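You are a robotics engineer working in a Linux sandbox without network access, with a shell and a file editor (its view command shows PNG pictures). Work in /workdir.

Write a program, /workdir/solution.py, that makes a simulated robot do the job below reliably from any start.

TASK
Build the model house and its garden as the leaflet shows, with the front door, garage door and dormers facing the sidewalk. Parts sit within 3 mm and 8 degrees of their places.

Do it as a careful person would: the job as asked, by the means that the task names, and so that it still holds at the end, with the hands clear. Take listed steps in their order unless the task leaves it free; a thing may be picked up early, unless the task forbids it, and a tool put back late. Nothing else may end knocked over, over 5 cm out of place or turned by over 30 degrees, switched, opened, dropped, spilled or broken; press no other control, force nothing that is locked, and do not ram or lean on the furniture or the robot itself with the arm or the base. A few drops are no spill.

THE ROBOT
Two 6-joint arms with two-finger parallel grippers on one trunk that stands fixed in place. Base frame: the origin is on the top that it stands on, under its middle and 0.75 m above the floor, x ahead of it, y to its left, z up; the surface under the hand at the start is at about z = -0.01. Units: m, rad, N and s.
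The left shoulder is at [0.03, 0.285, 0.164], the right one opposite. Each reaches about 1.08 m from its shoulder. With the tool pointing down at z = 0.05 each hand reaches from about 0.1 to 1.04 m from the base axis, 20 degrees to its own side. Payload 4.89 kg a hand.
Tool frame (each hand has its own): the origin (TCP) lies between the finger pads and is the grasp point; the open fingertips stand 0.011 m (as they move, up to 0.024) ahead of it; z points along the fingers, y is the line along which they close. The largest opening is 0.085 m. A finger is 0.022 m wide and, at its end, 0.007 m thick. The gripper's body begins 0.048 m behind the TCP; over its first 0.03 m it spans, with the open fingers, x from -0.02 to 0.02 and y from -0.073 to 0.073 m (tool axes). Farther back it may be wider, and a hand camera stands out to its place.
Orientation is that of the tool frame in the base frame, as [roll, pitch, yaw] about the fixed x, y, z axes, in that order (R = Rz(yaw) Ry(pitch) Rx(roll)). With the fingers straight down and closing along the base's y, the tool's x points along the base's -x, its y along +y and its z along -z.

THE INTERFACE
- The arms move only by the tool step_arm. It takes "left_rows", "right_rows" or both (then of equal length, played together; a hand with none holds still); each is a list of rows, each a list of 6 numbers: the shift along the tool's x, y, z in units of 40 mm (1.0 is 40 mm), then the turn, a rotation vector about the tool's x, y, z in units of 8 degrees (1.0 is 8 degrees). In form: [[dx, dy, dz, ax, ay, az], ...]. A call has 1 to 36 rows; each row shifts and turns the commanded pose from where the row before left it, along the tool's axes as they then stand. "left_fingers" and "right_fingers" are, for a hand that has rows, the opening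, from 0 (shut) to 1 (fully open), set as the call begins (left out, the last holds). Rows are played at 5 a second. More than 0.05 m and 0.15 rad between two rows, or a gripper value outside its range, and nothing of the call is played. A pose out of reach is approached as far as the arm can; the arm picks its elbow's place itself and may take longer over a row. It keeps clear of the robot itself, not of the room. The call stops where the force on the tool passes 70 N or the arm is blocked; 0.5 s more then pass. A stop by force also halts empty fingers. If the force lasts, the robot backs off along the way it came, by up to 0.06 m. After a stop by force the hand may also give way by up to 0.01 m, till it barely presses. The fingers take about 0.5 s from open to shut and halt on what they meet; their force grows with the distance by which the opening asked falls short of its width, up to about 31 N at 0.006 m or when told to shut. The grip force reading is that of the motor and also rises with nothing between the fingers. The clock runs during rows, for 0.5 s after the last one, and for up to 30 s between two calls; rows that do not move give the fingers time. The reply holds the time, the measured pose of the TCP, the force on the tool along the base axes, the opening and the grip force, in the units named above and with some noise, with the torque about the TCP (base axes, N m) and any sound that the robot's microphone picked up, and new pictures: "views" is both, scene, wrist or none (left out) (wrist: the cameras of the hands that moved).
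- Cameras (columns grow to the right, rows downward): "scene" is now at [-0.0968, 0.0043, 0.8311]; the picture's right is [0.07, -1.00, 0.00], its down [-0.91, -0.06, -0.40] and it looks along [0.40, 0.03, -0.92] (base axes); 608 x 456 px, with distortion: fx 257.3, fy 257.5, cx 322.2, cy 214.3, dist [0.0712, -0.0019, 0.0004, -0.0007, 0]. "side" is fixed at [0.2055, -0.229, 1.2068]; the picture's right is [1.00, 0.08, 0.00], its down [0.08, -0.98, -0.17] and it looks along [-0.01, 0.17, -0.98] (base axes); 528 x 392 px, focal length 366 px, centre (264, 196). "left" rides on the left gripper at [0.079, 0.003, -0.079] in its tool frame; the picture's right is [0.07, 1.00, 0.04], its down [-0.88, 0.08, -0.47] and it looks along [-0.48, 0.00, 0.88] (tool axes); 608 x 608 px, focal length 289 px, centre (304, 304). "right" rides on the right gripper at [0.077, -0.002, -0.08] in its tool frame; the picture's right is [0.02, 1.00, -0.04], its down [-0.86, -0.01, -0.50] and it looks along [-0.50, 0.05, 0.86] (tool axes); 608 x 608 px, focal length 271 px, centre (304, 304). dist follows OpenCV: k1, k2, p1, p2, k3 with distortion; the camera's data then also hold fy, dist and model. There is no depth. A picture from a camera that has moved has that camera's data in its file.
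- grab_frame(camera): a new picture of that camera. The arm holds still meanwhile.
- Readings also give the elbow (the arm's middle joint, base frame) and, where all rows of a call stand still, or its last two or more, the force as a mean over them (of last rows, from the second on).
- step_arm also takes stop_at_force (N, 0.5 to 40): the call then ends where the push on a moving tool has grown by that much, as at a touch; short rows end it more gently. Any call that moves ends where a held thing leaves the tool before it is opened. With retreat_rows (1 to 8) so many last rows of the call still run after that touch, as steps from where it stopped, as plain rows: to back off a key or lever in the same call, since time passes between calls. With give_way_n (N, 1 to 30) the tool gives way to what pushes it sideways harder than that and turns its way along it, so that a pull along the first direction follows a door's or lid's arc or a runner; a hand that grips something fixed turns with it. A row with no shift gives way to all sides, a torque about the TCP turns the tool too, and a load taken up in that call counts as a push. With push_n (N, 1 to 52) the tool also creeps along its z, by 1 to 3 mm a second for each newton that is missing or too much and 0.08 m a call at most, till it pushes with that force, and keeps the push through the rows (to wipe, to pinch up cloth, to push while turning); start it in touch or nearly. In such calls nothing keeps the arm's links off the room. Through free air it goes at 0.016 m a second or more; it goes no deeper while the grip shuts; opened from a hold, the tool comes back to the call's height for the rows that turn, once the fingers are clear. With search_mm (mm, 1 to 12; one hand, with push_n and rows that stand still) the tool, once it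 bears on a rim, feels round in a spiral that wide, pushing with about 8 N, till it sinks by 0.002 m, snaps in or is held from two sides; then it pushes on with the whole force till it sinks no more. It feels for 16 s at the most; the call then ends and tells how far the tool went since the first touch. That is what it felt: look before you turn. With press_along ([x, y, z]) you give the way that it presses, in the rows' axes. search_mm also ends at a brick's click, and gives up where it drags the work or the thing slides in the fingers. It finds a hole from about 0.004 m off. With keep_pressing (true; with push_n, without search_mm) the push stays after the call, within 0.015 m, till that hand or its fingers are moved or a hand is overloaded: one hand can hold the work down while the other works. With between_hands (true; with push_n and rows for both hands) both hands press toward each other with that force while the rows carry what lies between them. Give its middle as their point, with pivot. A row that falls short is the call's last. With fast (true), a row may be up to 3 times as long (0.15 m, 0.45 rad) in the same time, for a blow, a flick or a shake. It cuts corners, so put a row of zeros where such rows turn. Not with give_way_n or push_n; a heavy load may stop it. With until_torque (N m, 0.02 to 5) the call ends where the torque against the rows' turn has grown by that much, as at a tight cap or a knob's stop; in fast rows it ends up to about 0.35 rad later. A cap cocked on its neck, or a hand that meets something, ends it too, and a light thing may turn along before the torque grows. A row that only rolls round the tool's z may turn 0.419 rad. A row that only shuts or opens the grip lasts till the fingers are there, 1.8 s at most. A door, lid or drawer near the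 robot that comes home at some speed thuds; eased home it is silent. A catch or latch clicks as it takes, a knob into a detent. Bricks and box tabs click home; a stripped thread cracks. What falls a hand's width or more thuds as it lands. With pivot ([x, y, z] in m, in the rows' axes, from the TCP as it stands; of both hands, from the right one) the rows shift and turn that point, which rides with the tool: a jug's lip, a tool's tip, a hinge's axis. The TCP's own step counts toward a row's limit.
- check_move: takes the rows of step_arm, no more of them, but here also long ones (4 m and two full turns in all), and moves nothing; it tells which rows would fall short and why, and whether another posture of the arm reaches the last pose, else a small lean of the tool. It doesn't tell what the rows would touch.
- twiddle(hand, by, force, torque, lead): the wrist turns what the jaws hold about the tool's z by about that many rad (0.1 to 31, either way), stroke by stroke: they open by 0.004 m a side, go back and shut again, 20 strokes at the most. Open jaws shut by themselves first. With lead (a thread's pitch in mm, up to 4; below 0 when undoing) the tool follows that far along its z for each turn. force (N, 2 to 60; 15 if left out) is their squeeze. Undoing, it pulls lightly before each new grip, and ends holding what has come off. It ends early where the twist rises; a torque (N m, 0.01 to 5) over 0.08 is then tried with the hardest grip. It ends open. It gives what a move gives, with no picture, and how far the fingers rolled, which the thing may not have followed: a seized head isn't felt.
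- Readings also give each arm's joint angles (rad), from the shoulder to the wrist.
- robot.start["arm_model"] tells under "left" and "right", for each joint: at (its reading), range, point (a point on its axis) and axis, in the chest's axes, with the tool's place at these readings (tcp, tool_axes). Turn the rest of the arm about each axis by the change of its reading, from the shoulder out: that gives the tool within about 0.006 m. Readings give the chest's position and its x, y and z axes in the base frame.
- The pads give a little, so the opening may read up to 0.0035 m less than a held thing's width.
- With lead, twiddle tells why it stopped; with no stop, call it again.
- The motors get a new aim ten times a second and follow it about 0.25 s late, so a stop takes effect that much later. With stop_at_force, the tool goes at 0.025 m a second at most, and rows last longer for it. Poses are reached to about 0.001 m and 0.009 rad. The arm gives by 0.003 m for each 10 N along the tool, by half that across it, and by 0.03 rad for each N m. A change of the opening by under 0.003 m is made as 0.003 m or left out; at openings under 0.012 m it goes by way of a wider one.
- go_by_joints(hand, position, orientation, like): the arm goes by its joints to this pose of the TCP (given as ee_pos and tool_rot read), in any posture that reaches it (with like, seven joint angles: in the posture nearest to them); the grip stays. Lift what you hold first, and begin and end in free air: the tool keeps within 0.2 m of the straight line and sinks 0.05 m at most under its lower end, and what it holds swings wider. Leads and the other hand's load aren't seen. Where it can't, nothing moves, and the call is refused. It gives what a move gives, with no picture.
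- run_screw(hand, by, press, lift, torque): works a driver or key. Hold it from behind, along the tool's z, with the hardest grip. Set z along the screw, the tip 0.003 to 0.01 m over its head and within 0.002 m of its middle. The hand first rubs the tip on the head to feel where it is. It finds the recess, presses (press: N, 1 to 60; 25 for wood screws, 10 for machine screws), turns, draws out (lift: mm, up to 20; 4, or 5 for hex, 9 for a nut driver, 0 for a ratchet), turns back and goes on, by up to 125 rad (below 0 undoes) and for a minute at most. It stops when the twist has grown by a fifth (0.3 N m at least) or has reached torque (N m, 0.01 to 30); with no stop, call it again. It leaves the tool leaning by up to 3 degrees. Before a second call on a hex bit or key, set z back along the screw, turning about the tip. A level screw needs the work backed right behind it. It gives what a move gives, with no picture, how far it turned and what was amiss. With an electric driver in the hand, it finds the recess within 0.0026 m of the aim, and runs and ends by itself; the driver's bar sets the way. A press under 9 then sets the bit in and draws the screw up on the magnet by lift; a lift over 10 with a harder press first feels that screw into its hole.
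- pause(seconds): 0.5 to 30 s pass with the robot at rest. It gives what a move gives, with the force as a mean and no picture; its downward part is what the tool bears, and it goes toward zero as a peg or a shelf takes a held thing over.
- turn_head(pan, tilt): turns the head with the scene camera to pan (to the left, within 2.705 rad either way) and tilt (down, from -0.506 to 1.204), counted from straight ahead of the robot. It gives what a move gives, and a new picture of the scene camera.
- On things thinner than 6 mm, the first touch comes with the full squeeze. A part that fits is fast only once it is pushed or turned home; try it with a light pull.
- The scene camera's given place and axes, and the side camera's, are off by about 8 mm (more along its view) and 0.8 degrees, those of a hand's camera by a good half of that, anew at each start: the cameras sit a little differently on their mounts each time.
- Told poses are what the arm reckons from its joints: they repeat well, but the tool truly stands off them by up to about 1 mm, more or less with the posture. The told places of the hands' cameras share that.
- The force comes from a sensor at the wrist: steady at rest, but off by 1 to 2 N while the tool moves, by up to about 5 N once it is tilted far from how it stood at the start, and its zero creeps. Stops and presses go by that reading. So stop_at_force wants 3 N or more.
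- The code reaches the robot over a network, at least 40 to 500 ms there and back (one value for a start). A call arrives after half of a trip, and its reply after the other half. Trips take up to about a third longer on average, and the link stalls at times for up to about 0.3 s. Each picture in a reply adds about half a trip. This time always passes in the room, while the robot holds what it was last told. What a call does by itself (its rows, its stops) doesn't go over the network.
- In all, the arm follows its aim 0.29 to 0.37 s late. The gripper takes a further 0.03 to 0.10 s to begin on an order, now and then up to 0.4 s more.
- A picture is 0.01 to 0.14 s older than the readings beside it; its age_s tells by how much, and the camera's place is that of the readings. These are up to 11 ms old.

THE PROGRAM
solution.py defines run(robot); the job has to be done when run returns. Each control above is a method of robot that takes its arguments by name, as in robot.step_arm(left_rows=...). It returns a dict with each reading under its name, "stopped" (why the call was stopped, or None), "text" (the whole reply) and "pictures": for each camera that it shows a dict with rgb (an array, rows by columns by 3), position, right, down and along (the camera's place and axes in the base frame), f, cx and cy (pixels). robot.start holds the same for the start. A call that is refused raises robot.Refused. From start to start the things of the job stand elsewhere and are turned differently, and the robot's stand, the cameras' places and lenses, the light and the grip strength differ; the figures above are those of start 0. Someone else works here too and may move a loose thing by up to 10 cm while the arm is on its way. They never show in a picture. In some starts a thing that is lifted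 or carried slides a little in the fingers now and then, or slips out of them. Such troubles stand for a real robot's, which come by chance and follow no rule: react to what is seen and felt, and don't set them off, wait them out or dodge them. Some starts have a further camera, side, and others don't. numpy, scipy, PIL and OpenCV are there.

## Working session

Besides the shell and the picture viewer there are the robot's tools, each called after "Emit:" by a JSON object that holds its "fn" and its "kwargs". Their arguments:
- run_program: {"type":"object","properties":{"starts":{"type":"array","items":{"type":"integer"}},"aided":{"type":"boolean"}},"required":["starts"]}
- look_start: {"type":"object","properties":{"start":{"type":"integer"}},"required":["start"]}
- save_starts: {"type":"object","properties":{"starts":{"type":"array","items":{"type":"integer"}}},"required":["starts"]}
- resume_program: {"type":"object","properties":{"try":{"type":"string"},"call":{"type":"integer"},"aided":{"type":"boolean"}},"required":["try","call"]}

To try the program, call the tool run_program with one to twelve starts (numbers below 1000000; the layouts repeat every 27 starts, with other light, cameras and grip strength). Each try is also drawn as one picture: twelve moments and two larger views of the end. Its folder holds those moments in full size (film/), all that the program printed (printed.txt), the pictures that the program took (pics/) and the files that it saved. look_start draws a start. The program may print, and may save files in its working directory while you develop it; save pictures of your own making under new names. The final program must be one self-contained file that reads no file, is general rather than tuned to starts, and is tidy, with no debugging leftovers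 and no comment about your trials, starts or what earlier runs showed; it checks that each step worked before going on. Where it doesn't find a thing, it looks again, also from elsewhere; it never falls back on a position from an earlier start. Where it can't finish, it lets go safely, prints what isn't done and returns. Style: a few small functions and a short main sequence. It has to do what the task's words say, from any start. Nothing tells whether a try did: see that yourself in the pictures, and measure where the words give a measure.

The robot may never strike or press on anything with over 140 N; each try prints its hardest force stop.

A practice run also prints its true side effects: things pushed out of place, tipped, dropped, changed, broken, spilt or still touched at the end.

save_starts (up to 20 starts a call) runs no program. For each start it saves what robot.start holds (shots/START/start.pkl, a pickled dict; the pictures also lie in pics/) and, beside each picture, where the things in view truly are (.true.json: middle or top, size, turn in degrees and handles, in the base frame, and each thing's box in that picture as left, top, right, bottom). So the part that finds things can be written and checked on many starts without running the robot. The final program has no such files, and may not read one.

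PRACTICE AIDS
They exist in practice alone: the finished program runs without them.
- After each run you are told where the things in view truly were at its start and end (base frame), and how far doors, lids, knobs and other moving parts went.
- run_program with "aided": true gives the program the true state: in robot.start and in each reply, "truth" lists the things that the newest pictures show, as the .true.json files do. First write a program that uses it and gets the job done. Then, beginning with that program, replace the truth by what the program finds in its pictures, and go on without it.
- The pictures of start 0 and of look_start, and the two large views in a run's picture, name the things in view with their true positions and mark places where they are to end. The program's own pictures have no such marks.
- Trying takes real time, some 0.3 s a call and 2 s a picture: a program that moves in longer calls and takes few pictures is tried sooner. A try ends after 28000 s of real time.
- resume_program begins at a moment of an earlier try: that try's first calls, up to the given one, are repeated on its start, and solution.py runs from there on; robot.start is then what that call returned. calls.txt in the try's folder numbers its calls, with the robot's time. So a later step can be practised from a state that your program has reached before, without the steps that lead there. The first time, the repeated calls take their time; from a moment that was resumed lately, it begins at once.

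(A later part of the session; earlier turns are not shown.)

```bash
cd /workdir; wc -l src/*.py; ls dev | tr '\n' ' '
```

```text
   81 src/a_geometry.py
  122 src/b_shapes.py
  123 src/c_kit.py
  213 src/d_vision.py
  180 src/e_finding.py
  197 src/f_robot.py
  349 src/g_scene.py
  271 src/h_handling.py
  111 src/i_main.py
 1647 total
build.py cal0.pkl cal0.py cal16.pkl cal16.py cal2.py cand.py cand2.py cand3.py core.py crop.py e1.py ed1.py ed2.py ed3.py ed4.py ed5.py ed6.py ed7.py ed8.py ed9.py explore_base.py fake.py geo.py holds.py kinerr.py leaf.py lg.py lg.sh lim.py mkreplay.py mkresume.py parts.py pegs.py pickable.py pics.py plans.py plate.py plate0.pkl q.py q1.py q10.py q11.py q12.py q13.py q14.py q15.py q16.py q17.py q18.py q19.py q2.py q20.py q21.py q22.py q23.py q24.py q25.py q26.py q27.py q28.py q29.py q3.py q30.py q31.py q32.py q4.py q5.py q6.py q7.py q8.py q9.py rec.py rep.py scene1.pkl scene26.pkl scene5.pkl scene8.pkl sizes.py sm.py sub.py t_base.py t_depth.py t_drop.py t_log.py t_res.py t_search.py t_survey.py t_try.py tab.py tl.py tr.py util.py 
```

```bash
cd /workdir; cat src/a_geometry.py src/b_shapes.py src/c_kit.py
```

```text
"""Builds the model house and its garden, step by step as in the leaflet."""
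from collections import Counter
from dataclasses import dataclass, replace
from functools import cache, partial
from itertools import pairwise, product

import cv2
import numpy as np
from scipy import ndimage
from scipy.optimize import minimize
from scipy.spatial import ConvexHull, KDTree
from scipy.spatial.transform import Rotation


class Setback(Exception):
    """A move or a check didn't turn out as it should."""


# ------------------------------------------------------------------ geometry

X, Y, Z = np.eye(3)
DEG = np.pi / 180
DOWN = np.diag([-1.0, 1.0, -1.0])
norm, inv = np.linalg.norm, np.linalg.inv


def unit(v):
    return v / np.maximum(norm(v, axis=-1, keepdims=True), 1e-12)


def dot(a, b):
    return np.einsum("...i,...i", a, b)


def pose(place=(0, 0, 0), axes=np.eye(3)):
    """A 4 x 4 pose, or one for each of many places."""
    T = np.zeros(np.shape(place)[:-1] + (4, 4))
    T[..., :3, :3], T[..., :3, 3], T[..., 3, 3] = axes, place, 1
    return T


def place_of(T):
    return T[..., :3, 3]


def axes_of(T):
    """The rotation of a pose that may also hold a scale."""
    return unit(T[..., :3, :3])


def turn(vector):
    return Rotation.from_rotvec(vector).as_matrix()


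def turn_of(T):
    return Rotation.from_matrix(axes_of(T)).as_rotvec()


def lean_of(T):
    """How far a pose is from upright, in degrees."""
    return np.arccos(np.clip(axes_of(T)[..., 2, 2], -1, 1)) / DEG


def heading(angle):
    return np.stack([np.cos(angle), np.sin(angle), 0 * angle], -1)


def apply(T, points):
    """The points, given in the frame of a pose (or of each of many), in the frame around it."""
    turned_points = np.asarray(points, float) @ np.swapaxes(T[..., :3, :3], -1, -2)
    return turned_points + (T[:, None, :3, 3] if T.ndim == 3 else T[:3, 3])


def raised(T, height):
    return pose(np.multiply.outer(height, Z)) @ T


def nudge(step, about=(0, 0, 0)):
    """The motion that turns by step[3:6] about a point and shifts by step[:3]."""
    R = turn(step[3:6])
    return pose(step[:3] + (about - R @ about), R)


# -------------------------------------------------- shapes, in the kit's own mm


def rect(x0, x1, y0, y1, z):
    return np.array([(x0, y0, z), (x1, y0, z), (x1, y1, z), (x0, y1, z)], float)


def patch(length, width, z, x=0, y=0):
    return rect(x - length / 2, x + length / 2, y - width / 2, y + width / 2, z)


def circle(radius, z, x=0, y=0, sides=12):
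    a = np.arange(sides) * 2 * np.pi / sides
    return np.c_[x + radius * np.cos(a), y + radius * np.sin(a), z + 0 * a]


def box(length, width, z0, z1, x=0, y=0):
    return np.array([patch(length, width, z, x, y) for z in (z0, z1)])


def turned(profile, x=0, y=0, sides=24):
    return np.array([circle(radius, z, x, y, sides) for radius, z in profile])


def gabled(length, width, eaves, ridge):
    """A block under a pitched roof whose ridge runs along x."""
    w = width / 2
    section = [(-w, 0), (w, 0), (w, eaves), (0, ridge), (-w, eaves)]
    return np.array([[(x, y, z) for y, z in section] for x in (-length / 2, length / 2)])


def crosswise(points):
    return points @ turn(90 * DEG * Z).T


def panel(x, width, z0, z1, y):
    """The outline of a door or window in the front (y < 0) or back wall."""
    outline = rect(x - width / 2, x + width / 2, z0, z1, y)[:, [0, 2, 1]]
    return outline if y < 0 else outline[::-1]


def normal_of(outline):
    return unit(np.cross(outline, np.roll(outline, -1, 0)).sum(0))


def faces_of(rings):
    """The faces of a convex solid given as a stack of rings, as lists of corner numbers."""
    k = np.arange(rings[..., 0].size).reshape(rings.shape[:2])
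    n = np.roll(k, -1, 1)
    return [k[0, ::-1], k[-1], *np.stack([k[:-1], n[:-1], n[1:], k[1:]], -1).reshape(-1, 4)]


def spaced(a, b, step):
    count = int(norm(b - a) / step + 0.437) or 1
    return a + (np.arange(count)[:, None] + 0.5) / count * (b - a)


def sides_of(outline):
    return zip(outline, np.roll(outline, -1, 0))


def spread_over(face, step):
    middle, rows = face.mean(0), []
    for a, b in sides_of(face - middle):
        count = int(norm(np.cross(a, unit(b - a))) / step) + 1
        rows += [spaced(t * a, t * b, step) for t in (np.arange(count) + 0.5) / count]
    return middle + np.vstack(rows)


def within(outline, points):
    normal, a = normal_of(outline), outline - points[:, None]
    b = np.roll(a, -1, 1)
    return (abs(a[:, 0] @ normal) < 0.2) & (np.arctan2(np.cross(a, b) @ normal, dot(a, b)).sum(1) > 3)


class Shape:
    """Coloured convex solids with marks drawn on them, and points along their edges and on their skin."""

    def __init__(self, solids, marks=(), step=2.5, ways=1):
        self.turns = np.array([pose(axes=turn(k * 360 * DEG / ways * Z)) for k in range(ways)])
        self.solids, self.planes, edges, skin = [], [], [], []
        for rings, colour in solids:
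            corners, faces = rings.reshape(-1, 3), faces_of(rings)
            normals = np.array([normal_of(corners[f]) for f in faces])
            self.planes.append((normals, (normals @ corners.T).max(1)))
            beside = {ends: n for f, n in zip(faces, normals) for ends in sides_of(f)}
            edges += [(corners[a], corners[b], n, beside[b, a]) for (a, b), n in beside.items() if a < b]
            self.solids.append(np.vstack([corners, *(spaced(corners[a], corners[b], 10) for a, b in beside if a < b)]))
            skin += [(p, n, colour) for f, n in zip(faces, normals) for p in spread_over(corners[f], step)]
        self.skin, self.outward, self.colours = np.transpose(skin, (1, 0, 2))
        for outline, colour in marks:
            edges += [(a, b, *[normal_of(outline)] * 2) for a, b in sides_of(outline)]
            self.colours[within(outline, self.skin)] = colour
        samples = [(p, unit(b - a), n, m) for a, b, n, m in edges for p in spaced(a, b, step)]
        self.edges, self.along, self.left, self.right = np.transpose(samples, (1, 0, 2))
        bend = dot(self.left, self.right)
        self.sharp = (bend < 0.72) | (bend > 1 - 1e-9)
        self.points = np.vstack([self.edges, self.skin])
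        self.corners = np.vstack([rings.reshape(-1, 3) for rings, _ in solids])
        self.middle = (self.corners.min(0) + self.corners.max(0)) / 2
        self.radius = norm(self.corners - self.middle, axis=1).max()

    def hides(self, eye, points, grown=-0.15):
        """Which of the points this shape covers, as seen from the eye."""
        hidden = np.zeros(len(points), bool)
        close = norm(np.cross(self.middle - eye, unit(points - eye)), axis=1) < self.radius + max(grown, 0)
        if close.any():
            for normals, offsets in self.planes:
                speed = (points[close] - eye) @ normals.T + 1e-12
                share = (offsets + grown - normals @ eye) / speed
                enters = np.where(speed < 0, share, 0).max(1, initial=0)
                hidden[close] |= enters < np.where(speed > 0, share, 1).min(1, initial=1)
        return hidden

    def edges_from(self, eye):
        """The numbers of the edge points that show as an outline or a crease from the eye."""
        sight = unit(eye - self.edges)
        a, b = dot(sight, self.left), dot(sight, self.right)
        shown = np.flatnonzero((a * b < 0) | (self.sharp & (np.minimum(a, b) > 0.15)))
        return shown[~self.hides(eye, self.edges[shown])]


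# ------------------------------------------------------------------- the kit
# A part's x runs to the right and its y away from the sidewalk; z = 0 is its underside.
# Colours are shares of the table's colour.

WHITE, GREY, STONE, SLATE = (1.1, 1.1, 1.1), (0.86, 0.87, 0.88), (0.75, 0.75, 0.74), (0.37, 0.38, 0.41)
BRICK, CLAY, BROWN, IVORY = (0.71, 0.48, 0.42), (0.76, 0.62, 0.55), (0.7, 0.53, 0.41), (0.95, 0.93, 0.85)
CREAM, WOOD, BARK = (1.04, 0.95, 0.77), (0.87, 0.72, 0.54), (0.32, 0.25, 0.21)
GRASS, LEAF, FIR, PANE = (0.47, 0.6, 0.36), (0.36, 0.52, 0.28), (0.29, 0.42, 0.32), (0.6, 0.62, 0.63)
PLATE_HEIGHT, TABLE_SHADE, ROUND = 18, 180, 24


def pegs(apart, z, x=0, y=0):
    return [(turned([(3.9, z), (3.9, z + 5.7)], x + side * apart / 2, y, 12), BROWN) for side in (-1, 1)]


def underside(length, width, holes_apart, colour):
    holes = [(circle(4.2, 0, side * holes_apart / 2)[::-1], BARK) for side in (-1, 1)]
    return [(patch(length - 0.1, width - 0.1, 0)[::-1], colour), *holes]


def storey(length, height, holes_apart, pegs_apart, colour, panels, ways=1):
    marks = [(patch(length - 0.1, 53.9, height), CREAM), *underside(length, 54, holes_apart, CREAM), *panels]
    return Shape([(box(length, 54, 0, height), colour), *pegs(pegs_apart, height)], marks, ways=ways)


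def tree(crown, colour):
    trunk = turned([(3.9, 0), (3.9, crown[0][1])], sides=12)
    return Shape([(turned(crown), colour), (trunk, BARK)], ways=ROUND)


def roof_pocket(length, width, x, y):
    outline = patch(length, width, 36, x, y)
    return outline - np.outer(abs(outline[:, 1]), Z) * 27.5 / 29.5


def leaning(*outline):
    return np.array(outline) @ [X, turn(-30 * DEG * X) @ Z]


LAWNS = [[(-155, -83), (-48, -83), (-48, -23.8), (-68.4, -23.8), (-68.4, 8), (-100, 8), (-100, 62),
          (50, 62), (50, 57), (111.5, 57), (111.5, 3), (107.5, 3), (107.5, -83), (155, -83), (155, 95),
          (-155, 95)],
         [(-32, -83), (55.5, -83), (55.5, 3), (51.5, 3), (51.5, 8), (-11.6, 8), (-11.6, -23.8), (-32, -23.8)]]
LAWN_MARKS = [(np.array(lawn) @ [X, Y], GRASS) for lawn in LAWNS]
LAWN = Shape([(box(310, 178, -0.1, 0, 0, 6), GRASS)], LAWN_MARKS, step=6)
PLATE = Shape([(box(322, 202, -PLATE_HEIGHT, 0), BARK), *pegs(100, 0, -25, 35), *pegs(32, 0, 81.5, 30)],
              [(rect(-155, 155, -95, 95, 0), STONE), *LAWN_MARKS,
               (patch(56.8, 14.8, 0, 12, -66), GRASS), (patch(70.8, 10.8, 0, -102, -70), GRASS),
               *[(circle(4.2, 0, x, y), FIR) for x, y in ((-132, 62), (-118, -28), (133, -48))]], step=4)

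DECK = Shape([(box(56, 30, 0, 13), BROWN)], [(patch(11.6, 11.6, 13, x), BARK) for x in (-19, 19)], ways=2)
GROUND_FLOOR = storey(150, 40, 100, 76, BRICK, [
    *[(panel(x, 16, 14, 31.5, 27), PANE) for x in (-45, 0, 45)], (panel(-58, 16, 14, 31.5, -27), PANE),
    (panel(-15, 16, 9, 35, -27), PANE), (panel(43.5, 36, 14, 31.5, -27), PANE)])
UPPER_FLOOR = storey(150, 32, 76, 124, CREAM, [
    (panel(x, 14, 9, 25, y), PANE) for x in (-56, -20, 20, 56) for y in (-27, 27)], ways=2)
GARAGE = storey(60, 34, 32, 40, BRICK, [(panel(0, 47, 0.1, 27, -27), WHITE)])
GARAGE_ROOF = Shape([(gabled(60, 58, 8, 26), GREY)], underside(60, 58, 40, GREY), ways=2)
PORCH_ROOF = Shape([(crosswise(gabled(30, 56, 8, 20)), GREY)],
                   [(patch(11.6, 11.6, 0, x)[::-1], SLATE) for x in (-19, 19)], ways=2)
MAIN_ROOF = Shape([(gabled(156, 59, 8.5, 36), SLATE)], [
    *[(roof_pocket(22.8, 20.8, x, -14.5), SLATE) for x in (-34, 34)], (roof_pocket(14.8, 14.8, 62, 6), SLATE),
    *underside(156, 59, 124, IVORY)])
COLUMN = Shape([(box(10.6, 10.6, 0, 39.8), WHITE)], step=2, ways=4)
CHIMNEY = Shape([(box(13.6, 13.6, 0, 34.3), CLAY), (box(16, 16, 34.3, 37), GREY)], step=2, ways=4)
DORMER = Shape([(crosswise(gabled(20, 22, 24, 32)), GREY)],
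               [(panel(0, 14, 10.7, 21, y), PANE) for y in (-10, 10)], step=2, ways=2)
HEDGE = Shape([(box(55, 13.6, 0, 20.4), LEAF)], ways=2)
FENCE = Shape([(box(70, 10, 0, 6.7), GREY), (box(66, 2, 16, 18.5), GREY),
               *[(box(3.8, 3.4, 6.7, 23, 6.5 * k), GREY) for k in range(-5, 6)]], step=2, ways=2)
ROUND_TREE = tree([(7.7, 26), (15.1, 32), (18, 40), (18, 50), (14.1, 59), (5, 64)], LEAF)
CYPRESS = tree([(5.1, 22), (11, 28), (11, 47.5), (7.3, 69), (1, 86)], FIR)
RACK = Shape([(box(229.5, 69.5, 0, 15), WOOD)], step=4, ways=2)

# Things to keep clear of, in true mm: the robot's post and stands, the room around the table, the leaflet.
POST = Shape([(turned([(56, -15), (56, 50)]), SLATE), (box(105, 56, 50, 105, 20), SLATE),
              (np.array([patch(44, 44, 100, -10), patch(44, 44, 850, -150)]), SLATE)], step=5)
FOOT = Shape([(box(200, 200, -15, 0), SLATE)], step=4)
STAND = Shape([(turned([(78, 0), (78, 100)]), SLATE)], step=5)
ROOM = Shape([(box(1600, 10, 0, 700, 0, 425), WHITE),
              *[(box(10, 480, 0, 300, x, 190), WHITE) for x in (-700, 700)]], step=20)
LEAFLET = Shape([(np.array([rect(-208, 208, 3, 165, 5.2), rect(-208, 208, 153, 160, 265)]), WHITE)], [
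    (leaning((84.3, 17.6), (195, 17.6), (195, 85), (84.3, 85)), LEAF),
    (leaning((-36, 44), (52, 23), (74, 58), (40, 78), (-3, 84)), LEAF),
    (leaning((-195, 218), (-139, 205), (-124, 228), (-174, 238)), LEAF)], step=6)


@dataclass
class Step:
    """A part, its seat on the plate, how deep it sinks in, and what bears it.

    A pocket in a slope has one higher wall, at its back (+) or front (-); a part that leaves
    the fingers little to hold in its seat is let go a small drop above it."""
    name: str
    shape: Shape
    seat: tuple
    depth: float
    bearer: Shape
    wall: float = 0.0
    drop: float = 0.0


STEPS = [
    Step("porch deck", DECK, (-40, -8.5, -4), 4, PLATE),
    Step("ground floor", GROUND_FLOOR, (-25, 35, 0), 6, PLATE),
    Step("garage", GARAGE, (81.5, 30, 0), 6, PLATE),
    Step("garage roof", GARAGE_ROOF, (81.5, 30, 34), 6, GARAGE),
    Step("left column", COLUMN, (-59, -8.5, 0), 9, DECK),
    Step("right column", COLUMN, (-21, -8.5, 0), 9, DECK),
    Step("porch roof", PORCH_ROOF, (-40, -8.5, 35), 5, COLUMN),
    Step("upper floor", UPPER_FLOOR, (-25, 35, 40), 6, GROUND_FLOOR),
    Step("main roof", MAIN_ROOF, (-25, 35, 72), 6, UPPER_FLOOR),
    Step("chimney", CHIMNEY, (37, 41, 90), 5.5, MAIN_ROOF, wall=-12.5),
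    Step("left dormer", DORMER, (-59, 20.5, 76), 8.8, MAIN_ROOF, wall=19.4, drop=4.5),
    Step("right dormer", DORMER, (9, 20.5, 76), 8.8, MAIN_ROOF, wall=19.4, drop=4.5),
    Step("hedge", HEDGE, (12, -66, -5), 5, PLATE),
    Step("fence", FENCE, (-102, -70, -5), 5, PLATE),
    Step("cypress", CYPRESS, (-132, 62, -12), 12, PLATE),
    Step("left round tree", ROUND_TREE, (-118, -28, -12), 12, PLATE),
    Step("right round tree", ROUND_TREE, (133, -48, -12), 12, PLATE),
]
```

```bash
cd /workdir; cat src/d_vision.py src/e_finding.py
```

```text
# -------------------------------------------------------- measuring in pictures


@dataclass(eq=False)
class Thing:
    """A shape in the room; its pose holds the scale from the shape's mm to metres."""
    shape: Shape
    T: np.ndarray
    score: float = 0.0
    step: Step = None

    @property
    def middle(self):
        return apply(self.T, self.shape.middle)

    @property
    def top(self):
        return np.r_[self.middle[:2], apply(self.T, self.shape.corners)[:, 2].max()]


@dataclass(eq=False)
class View:
    """A hand camera's pose and lens, where the robot isn't in its way, its picture and the gain of each colour."""
    T: np.ndarray
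    f: float = None
    centre: np.ndarray = None
    free: np.ndarray = None
    image: np.ndarray = None
    gain: np.ndarray = None

    @property
    def eye(self):
        return place_of(self.T)

    def pixels(self, points):
        q = (points - self.eye) @ self.T[:3, :3]
        return q[..., :2] / np.maximum(q[..., 2:], 1e-4) * self.f + self.centre

    def rays(self, pixels):
        q = (pixels - self.centre) / self.f
        return unit(np.concatenate([q, np.ones_like(q[..., :1])], -1) @ self.T[:3, :3].T)

    def shows(self, points):
        return lookup(self.free, self.pixels(points))

    def colours(self, pixels):
        pixels = pixels.astype(np.float32)
        return cv2.remap(self.image, pixels, None, cv2.INTER_LINEAR, borderMode=cv2.BORDER_REPLICATE) * self.gain


def some(items, count):
    return items[np.unique(np.linspace(0, len(items) - 1, min(count, len(items))).astype(int))]


def lookup(image, pixels):
    """The nearest pixels' values; those of the border for places outside."""
    u = np.clip(pixels[..., 0] + 0.5, 0, image.shape[1] - 1).astype(int)
    v = np.clip(pixels[..., 1] + 0.5, 0, image.shape[0] - 1).astype(int)
    return image[v, u]


def hidden_by(things, view, points, grown=-0.15):
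    hidden = np.zeros(len(points), bool)
    for thing in things:
        back = inv(thing.T)
        hidden |= thing.shape.hides(apply(back, view.eye), apply(back, points), grown)
    return hidden


def without(view, things):
    """The view with the things blanked out."""
    free = np.ones_like(view.free, np.uint8)
    for thing in things:
        for points in thing.shape.solids:
            points = apply(thing.T, points)
            points = points[(points - view.eye) @ view.T[:3, 2] > 0.01]
            if len(points):
                cv2.fillConvexPoly(free, cv2.convexHull(view.pixels(points).astype(np.int32)), 0)
    return replace(view, free=view.free & (cv2.erode(free, None, iterations=3) > 0))


def expected_edges(shape, T, view, others=()):
    """The shape's edge points in sight: their numbers, places, pixels and normals in the picture."""
    k = shape.edges_from(apply(inv(T), view.eye))
    k = k[view.shows(apply(T, shape.edges[k]))]
    k = k[~hidden_by(others, view, apply(T, shape.edges[k]))]
    points = apply(T, shape.edges[k])
    pixels = view.pixels(points)
    along = unit(view.pixels(apply(T, shape.edges[k] + 0.1 * shape.along[k])) - pixels)
    return k, points, pixels, along[:, ::-1] * (-1, 1)


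def without_edges(view, things):
    """The view with the things' edges blanked out, so that they aren't taken for those of something else."""
    free = view.free.astype(np.uint8)
    for thing in things:
        _, _, pixels, normals = expected_edges(thing.shape, thing.T, view, things)
        strokes = pixels[:, None] + normals[:, None, ::-1] * [(3, -3), (-3, 3)]
        cv2.polylines(free, np.rint(strokes).astype(np.int32), False, 0, 3)
    return replace(view, free=free > 0)


def nearest_edges(view, pixels, normals, reach):
    """How far along each normal the picture has an edge, and how clear it is (0 to 1)."""
    if not len(pixels):
        return np.zeros((2, 0))
    steps = np.arange(-reach - 1.5, reach + 1.6, 0.5)
    line = pixels[:, None] + steps[:, None] * normals[:, None]
    along = (normals[:, ::-1] * (-1, 1))[:, None]
    profile = np.mean([view.colours(line + k * along) for k in (-1.5, 0, 1.5)], 0)
    slope = norm(profile[:, 3:] - profile[:, :-3], axis=2)
    before, middle, after = slope[:, :-2], slope[:, 1:-1], slope[:, 2:]
    offsets = steps[1:-4] + 0.75
    peaks = (middle >= before) & (middle > after)
    best = np.argmax(peaks * np.sqrt(middle) * np.exp(-0.8 * (offsets / reach) ** 2), 1)
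    a, b, c, found = (v[np.arange(len(best)), best] for v in (before, middle, after, peaks))
    fine = np.clip(0.5 * (c - a) / np.maximum(2 * b - a - c, 1e-6), -0.5, 0.5)
    return offsets[best] + 0.5 * fine, found * b ** 2 / (b ** 2 + 9 ** 2)


def adjust(scene, spread, reaches):
    """Finds the numbers x for which the (shape, pose, view, others) of scene(x) match their pictures.

    They start from zero, and spread tells how far each is likely to be off."""
    x = np.zeros(len(spread))
    for reach in reaches:
        found = []
        for shape, T, view, others in scene(x * spread):
            k, _, pixels, normals = expected_edges(shape, T, view, others)
            found.append((shape.edges[k], pixels, normals, *nearest_edges(view, pixels, normals, reach)))
        slopes = np.transpose([np.concatenate([
            dot(view.pixels(apply(T, at)) - pixels, normals) * 1e4
            for (_, T, view, _), (at, pixels, normals, *_) in zip(scene((x + 1e-4 * e) * spread), found)])
            for e in np.eye(len(x))])
        gaps, clear = (np.concatenate([f[i] for f in found]) for i in (3, 4))
        step = 0 * x
        for slack in (reach / 1.5, reach / 2, reach / 3, reach / 3):
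            weighted = slopes.T * clear / (1 + ((gaps - slopes @ step) / slack) ** 2) ** 2
            step = np.linalg.solve(weighted @ slopes + np.eye(len(x)), weighted @ gaps - x)
        x += step
    return x * spread


def fitted(thing, views, spread, reaches=(4, 3, 2), others=(), axes=np.eye(3)):
    """The thing moved to match the views; spread is for its shift and turn in these axes, and its size."""
    def moved(x):
        motion = nudge(np.r_[axes @ x[:3], axes @ x[3:6]], thing.middle)
        return motion @ thing.T @ pose(axes=np.eye(3) * (1 + sum(x[6:])))

    def sights(x):
        T = moved(x)
        return [(thing.shape, T, view, others) for view in views]

    found = Thing(thing.shape, moved(adjust(sights, np.array(spread), reaches)))
    return replace(found, score=likeness(found, views, others))


def light_and_tint(ratio):
    """The logarithm of a ratio of colours: its mean, and the square of what is left."""
    ratio = np.log(ratio, dtype=np.float32)
    light = ratio @ np.full(3, 1 / 3, np.float32)
    return light, dot(ratio, ratio) - 3 * light ** 2


def colour_match(seen, paint):
    """How well colours agree (0 to 1), allowing for light and shade, and more so for strong colours."""
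    paint = np.asarray(paint, np.float32) + 0.1
    light, tint = light_and_tint((seen / TABLE_SHADE + 0.1) / paint)
    return 1 / (1 + ((light / 0.45) ** 2 + tint / (0.12 ** 2 + 0.3 * light_and_tint(paint)[1])) ** 2)


def colours_seen(thing, view, others=(), count=200):
    shape, eye = thing.shape, apply(inv(thing.T), view.eye)
    k = some(np.flatnonzero(dot(shape.outward, unit(eye - shape.skin)) > 0.25), count)
    k = k[view.shows(apply(thing.T, shape.skin[k]))]
    k = k[~hidden_by([thing, *others], view, apply(thing.T, shape.skin[k]))]
    light = 0.65 + 0.35 * np.maximum(shape.outward[k] @ axes_of(thing.T)[2], 0)
    seen = lookup(view.image, view.pixels(apply(thing.T, shape.skin[k]))) * view.gain
    return colour_match(seen, shape.colours[k] * light[:, None])


def edges_seen(thing, view, others=()):
    gaps, clear = nearest_edges(view, *expected_edges(thing.shape, thing.T, view, others)[2:], 2)
    return clear / (1 + (gaps / (0.6 + 0.0004 * view.f / norm(view.eye - thing.middle))) ** 4)


def likeness(thing, views, others=()):
    """How well the thing shows (0 to 1); a single view is a close one in the hand's shadow, so colour is left out."""
    edges, colours = [np.concatenate([[0] * 4, *(seen(thing, view, others) for view in views)]).mean()
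                      for seen in (edges_seen, colours_seen)]
    return edges * min(1, colours / 0.5) if len(views) > 1 else edges


def turned_round(thing):
    return replace(thing, T=thing.T @ pose(axes=turn(180 * DEG * Z)))


def frontness(thing, views, others):
    """By how many points the views show a part better this way round than back to front."""
    if len(thing.shape.turns) > 1:
        return np.inf
    return sum(sign * (np.r_[edges_seen(way, view, others), colours_seen(way, view, others, 9999)] - 0.5).sum()
               for sign, way in ((1, thing), (-1, turned_round(thing)))
               for view in best_views(views, thing.top, 12, others))


def in_green(view):
    """The view with nothing but the lawn's colour in it."""
    red, green, blue = np.moveaxis(view.image * view.gain, -1, 0)
    lawn = np.clip((green - np.maximum(red, blue)) / (green + 15) * 6, 0, 1) * 100
    return replace(view, image=np.dstack([cv2.GaussianBlur(lawn, (0, 0), 1)] * 3), gain=1)


# ------------------------------------------------------- finding things in views

BARS = heading(np.arange(6) * 30 * DEG).astype(np.float32)
ON_TABLE, ANYHOW = (0.004, 0.004, 0, 0, 0, 0.15), (0.004, 0.004, 0.004, 0.15, 0.15, 0.15)
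SHIFTS, TURNS = [(6.5, 0), (-6.5, 0), (3, 1), (-3, -1), (0, 3), (0, -3)], [(0, 0, 90), (0, 0, 180)]
SURE, FOUND, HINT, STILL_THERE, PLAIN_FRONT = 0.6, 0.5, 0.4, 0.36, 100


def plan_view(view, origin, cell, size, sight):
    """The view laid flat on a level grid: colours, edges along the BARS and upright edges, and a weight."""
    x, y = np.meshgrid(*(np.float32(origin[i] - view.eye[i] + np.arange(2 * size[i]) * cell / 2) for i in (0, 1)),
                       indexing="ij")
    offsets = np.dstack([x, y, np.full_like(x, origin[2] - view.eye[2])])
    pixels = view.pixels(view.eye + offsets)
    flat = view.colours(pixels)
    dx, dy = (cv2.Sobel(flat, -1, *order, scale=0.25) for order in ((0, 1), (1, 0)))
    xx, xy, yy = dot(dx, dx), dot(dx, dy), dot(dy, dy)
    signs = [flat]
    for a, b in (*BARS[:, :2], np.moveaxis(unit(offsets[..., :2]), -1, 0)):
        across = np.maximum(2 * (b * b * xx - 2 * a * b * xy + a * a * yy) - xx - yy, 0)
        signs.append(cv2.dilate(cv2.blur(across / (xx + yy + 20 ** 2), (3, 3)), None))
    weight = lookup(view.free, pixels[::2, ::2]) / (1 + (norm(offsets[::2, ::2], axis=2) / sight) ** 6)
    return np.dstack([sign[::2, ::2] for sign in (*signs, np.ones_like(x))]) * weight[..., None]


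def telling_points(shape, rest):
    """Some of the edge and skin points that show in most views from above."""
    eyes = apply(inv(rest), [Z, *(Z + 0.5 * heading(np.arange(5) * 72 * DEG))])
    edges = np.sort(np.concatenate([shape.edges_from(eye) for eye in eyes]))
    shown = sum(~shape.hides(eye, shape.skin) & (shape.outward @ unit(eyes[0]) > 0.1) for eye in eyes)
    return some(edges, 71), some(np.flatnonzero(shown > 2), 31)


class Layers:
    """Views laid over one another on level planes above the table; what lies in a plane is sharp there."""

    def __init__(self, views, region, cell=0.0025, sight=0.35):
        self.origin, self.cell, self.maps = region.min(0), cell, {}
        self.size = (np.ptp(region, axis=0)[:2] / cell).astype(int) + 1
        outline = cv2.convexHull(((region - self.origin)[:, 1::-1] / cell).astype(np.int32))
        self.inside = cv2.fillConvexPoly(np.zeros(self.size, np.uint8), outline, 1)
        self.layers = np.zeros((int(0.04 / cell), *self.size, 11), np.float32)
        for view in views:
            flat, eye = plan_view(view, self.origin, cell, self.size, sight), (view.eye - self.origin) / cell
            for level, layer in enumerate(self.layers):
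                grow = eye[2] / (eye[2] - 2 * level)
                warp = np.c_[np.eye(2) * grow, eye[1::-1] * (1 - grow)]
                layer += cv2.warpAffine(flat, warp, self.size[::-1], flags=cv2.WARP_INVERSE_MAP)
        for layer in self.layers:
            layer /= layer[..., 10:] + np.float32([0.02] * 3 + [0.7] * 8)

    def sign_of(self, level, sign):
        """Where a level shows an edge of a given direction (its number) or a colour."""
        if (level, sign) not in self.maps:
            layer = self.layers[min(level, len(self.layers) - 1)]
            found = colour_match(layer[..., :3], sign) if isinstance(sign, tuple) else layer[..., 3 + sign]
            self.maps[level, sign] = np.pad(found, 60)
        return self.maps[level, sign]

    def share(self, points, signs):
        cells = np.rint(points / self.cell / (1, 1, 2)).astype(int)
        return sum(self.sign_of(level, sign)[60 + i:, 60 + j:][:self.size[0], :self.size[1]]
                   for (i, j, level), sign in zip(cells, signs)) / len(cells)

    def agreement(self, shape, T, edges, skin):
        directions = abs(shape.along[edges] @ axes_of(T).T @ np.vstack([BARS, Z]).T).argmax(1)
        return (self.share(apply(T, shape.edges[edges]), directions)
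                * self.share(apply(T, shape.skin[skin]), map(tuple, shape.colours[skin])))

    def guesses(self, shape, rest, count):
        """The likeliest places of a shape that rests on the table in a given way."""
        points = telling_points(shape, rest)
        ways = len(shape.turns) if abs(axes_of(rest)[2, 2]) > 0.99 else 1
        steps = int(min(12 + 0.005 * shape.radius / self.cell, 150) / ways) + 1
        poses = [pose(axes=turn(k * 360 * DEG / ways / steps * Z)) @ rest for k in range(steps)]
        best, which = np.zeros(self.size), np.zeros(self.size, int)
        for k, T in enumerate(poses):
            score = self.agreement(shape, T, *points) * self.inside
            which[score > best], best = k, np.maximum(best, score)
        peaks = np.argwhere((best == ndimage.maximum_filter(best, 9)) & (best > 0.5 * best.max()))
        self.maps.clear()
        return [Thing(shape, pose(self.origin + self.cell * np.array([i, j, 0])) @ poses[which[i, j]])
                for i, j in sorted(peaks, key=lambda peak: -best[tuple(peak)])[:count]]


def best_views(views, point, count, others=()):
    views = [view for view in views if view.shows(point) and not hidden_by(others, view, point[None])[0]]
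    return sorted(views, key=lambda view: norm(view.eye - point))[:count]


def checked(guess, views, others, hops=SHIFTS + TURNS, spread=ON_TABLE):
    """The guess fitted to the views, hopping on while a place or turn close by shows better."""
    def settled(thing, along=0, across=0, angle=0):
        x = thing.T[:3, 0] * (X + Y)
        hop = nudge(np.r_[along * x + across * np.cross(Z, x), angle * DEG * Z], thing.middle)
        return fitted(replace(thing, T=hop @ thing.T), views, spread, others=others)

    views = best_views(views, guess.top, 7, others) if len(views) > 1 else views
    best, last = settled(guess) if views else replace(guess, score=0), STILL_THERE
    while best.score > last + 0.004:
        last, best = best.score, max([best, *(settled(best, *hop) for hop in hops)], key=lambda thing: thing.score)
    return best


def located(guess, views, others, hops=SHIFTS + TURNS):
    """The guess fitted as resting on a level top, unless it shows much better as leaning on something."""
    level = checked(guess, views, others, hops)
    if not level.score:
        return level
    rough = fitted(level, best_views(views, guess.top, 7, others) or views, ANYHOW, (10, 8, 6, 5), others)
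    tilted = checked(rough, views, others, [], ANYHOW)
    return tilted if tilted.score > 1.15 * level.score else level


def overlap(a, b):
    core = apply(inv(b.T) @ a.T, 0.6 * some(a.shape.points, 300) + 0.4 * a.shape.middle)
    return any(((core @ normals.T - offsets).max(1) < 1).mean() > 0.03 for normals, offsets in b.shape.planes)


@cache
def rests(shape):
    """The poses in which a shape can rest on a level top and that can be told apart, the upright one first."""
    hull, middle, downs = ConvexHull(shape.corners).equations, shape.skin.mean(0), [-Z]
    for *down, offset in hull[hull[:, 2] < 0.9] if shape in (COLUMN, HEDGE) else hull:
        foot = middle - np.multiply(down, middle @ down + offset)
        if (hull @ np.r_[foot, 1]).max() < 1e-6 and (apply(shape.turns, downs) @ down).max() < 0.97:
            downs.append(down)
    poses = [pose(axes=Rotation.align_vectors(-Z, down)[0].as_matrix()) @ pose(-shape.middle) for down in downs]
    return [raised(T, -apply(T, shape.corners)[:, 2].min()) for T in poses]


def on_level(shapes, scale, views, region, known, upright):
    """Fitted guesses at the shapes on a level region, beside the things that are known."""
    level, views = region[0, 2], [without_edges(view, known) for view in views]
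    in_the_way = [thing for thing in known if thing.top[2] > level + 0.008 and thing.shape is not FOOT]
    layers = Layers([without(view, in_the_way) for view in views], region)
    guesses = [(checked if upright else located)(guess, views, known)
               for shape in dict.fromkeys(shapes) for rest in rests(shape)[:1 if upright else None]
               for guess in layers.guesses(shape, pose(axes=np.eye(3) * scale) @ rest, 6)]
    return [guess for guess in guesses if apply(guess.T, guess.shape.corners)[:, 2].min() > level - 0.004]


def near_seat(step, seat, views, known):
    """Fitted guesses at a part that sits in its seat, or askew on the rim."""
    views = [without_edges(view, known) for view in views]
    leans = [0 * X, *(0.25 * heading(np.arange(4) * 90 * DEG))]
    poses = [np.eye(4), *(pose(share * (step.depth + abs(step.wall)) * Z, turn(lean)) for share in (0.3, 0.65, 1) for lean in leans)]
    guesses = [located(Thing(step.shape, seat @ T), views, known, []) for T in poses]
    return [replace(guess, step=step) for guess in guesses if guess.middle[2] > apply(seat, step.shape.middle)[2] - 0.002]


def sits(thing, seat):
    """Whether a part is down in a seat, and the right way round."""
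    off = apply(thing.T @ thing.shape.turns, thing.shape.corners) - apply(seat, thing.shape.corners)
    return thing.score > STILL_THERE and (abs(off) < (0.0038, 0.0038, 0.0022)).all((1, 2)).any()


def find_leaflet(views, table):
    """Searches the strip behind the plate for the leaflet's dark pictures; its size is its own."""
    front = LEAFLET.outward[:, 1] < -0.5
    points, dark = LEAFLET.skin[front], LEAFLET.colours[front, 0] < 1

    def standing(x, y, angle, percent):
        return table @ pose((x, y, 0), turn(angle * DEG * Z) * percent / 100)

    def mismatch(numbers):
        pixels = [view.pixels(apply(standing(*numbers), points)) for view in views]
        shown = np.array([lookup(view.free, at) for view, at in zip(views, pixels)])
        shade = np.array([lookup(view.image, at) @ view.gain for view, at in zip(views, pixels)])
        return -np.corrcoef(np.log(shade[shown] + 30), ~(dark & shown)[shown])[0, 1] if (dark & shown).any() else 0

    first = min(product(range(-120, 121, 15), range(150, 231, 20), (-3, 3), (93, 103)), key=mismatch)
    best = minimize(mismatch, first, method="Nelder-Mead",
                    options=dict(initial_simplex=first + np.eye(5, 4) * (10, 10, 3, 5), xatol=0.1))
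    say("leaflet", best.x, best.fun)
    if best.fun > -0.55:
        raise Setback("the leaflet wasn't found")
    return fitted(Thing(LEAFLET, standing(*best.x)), views, (0.005, 0.005, 0, 0, 0, 0.03, 0.02), (6, 5, 4, 3, 2))
```

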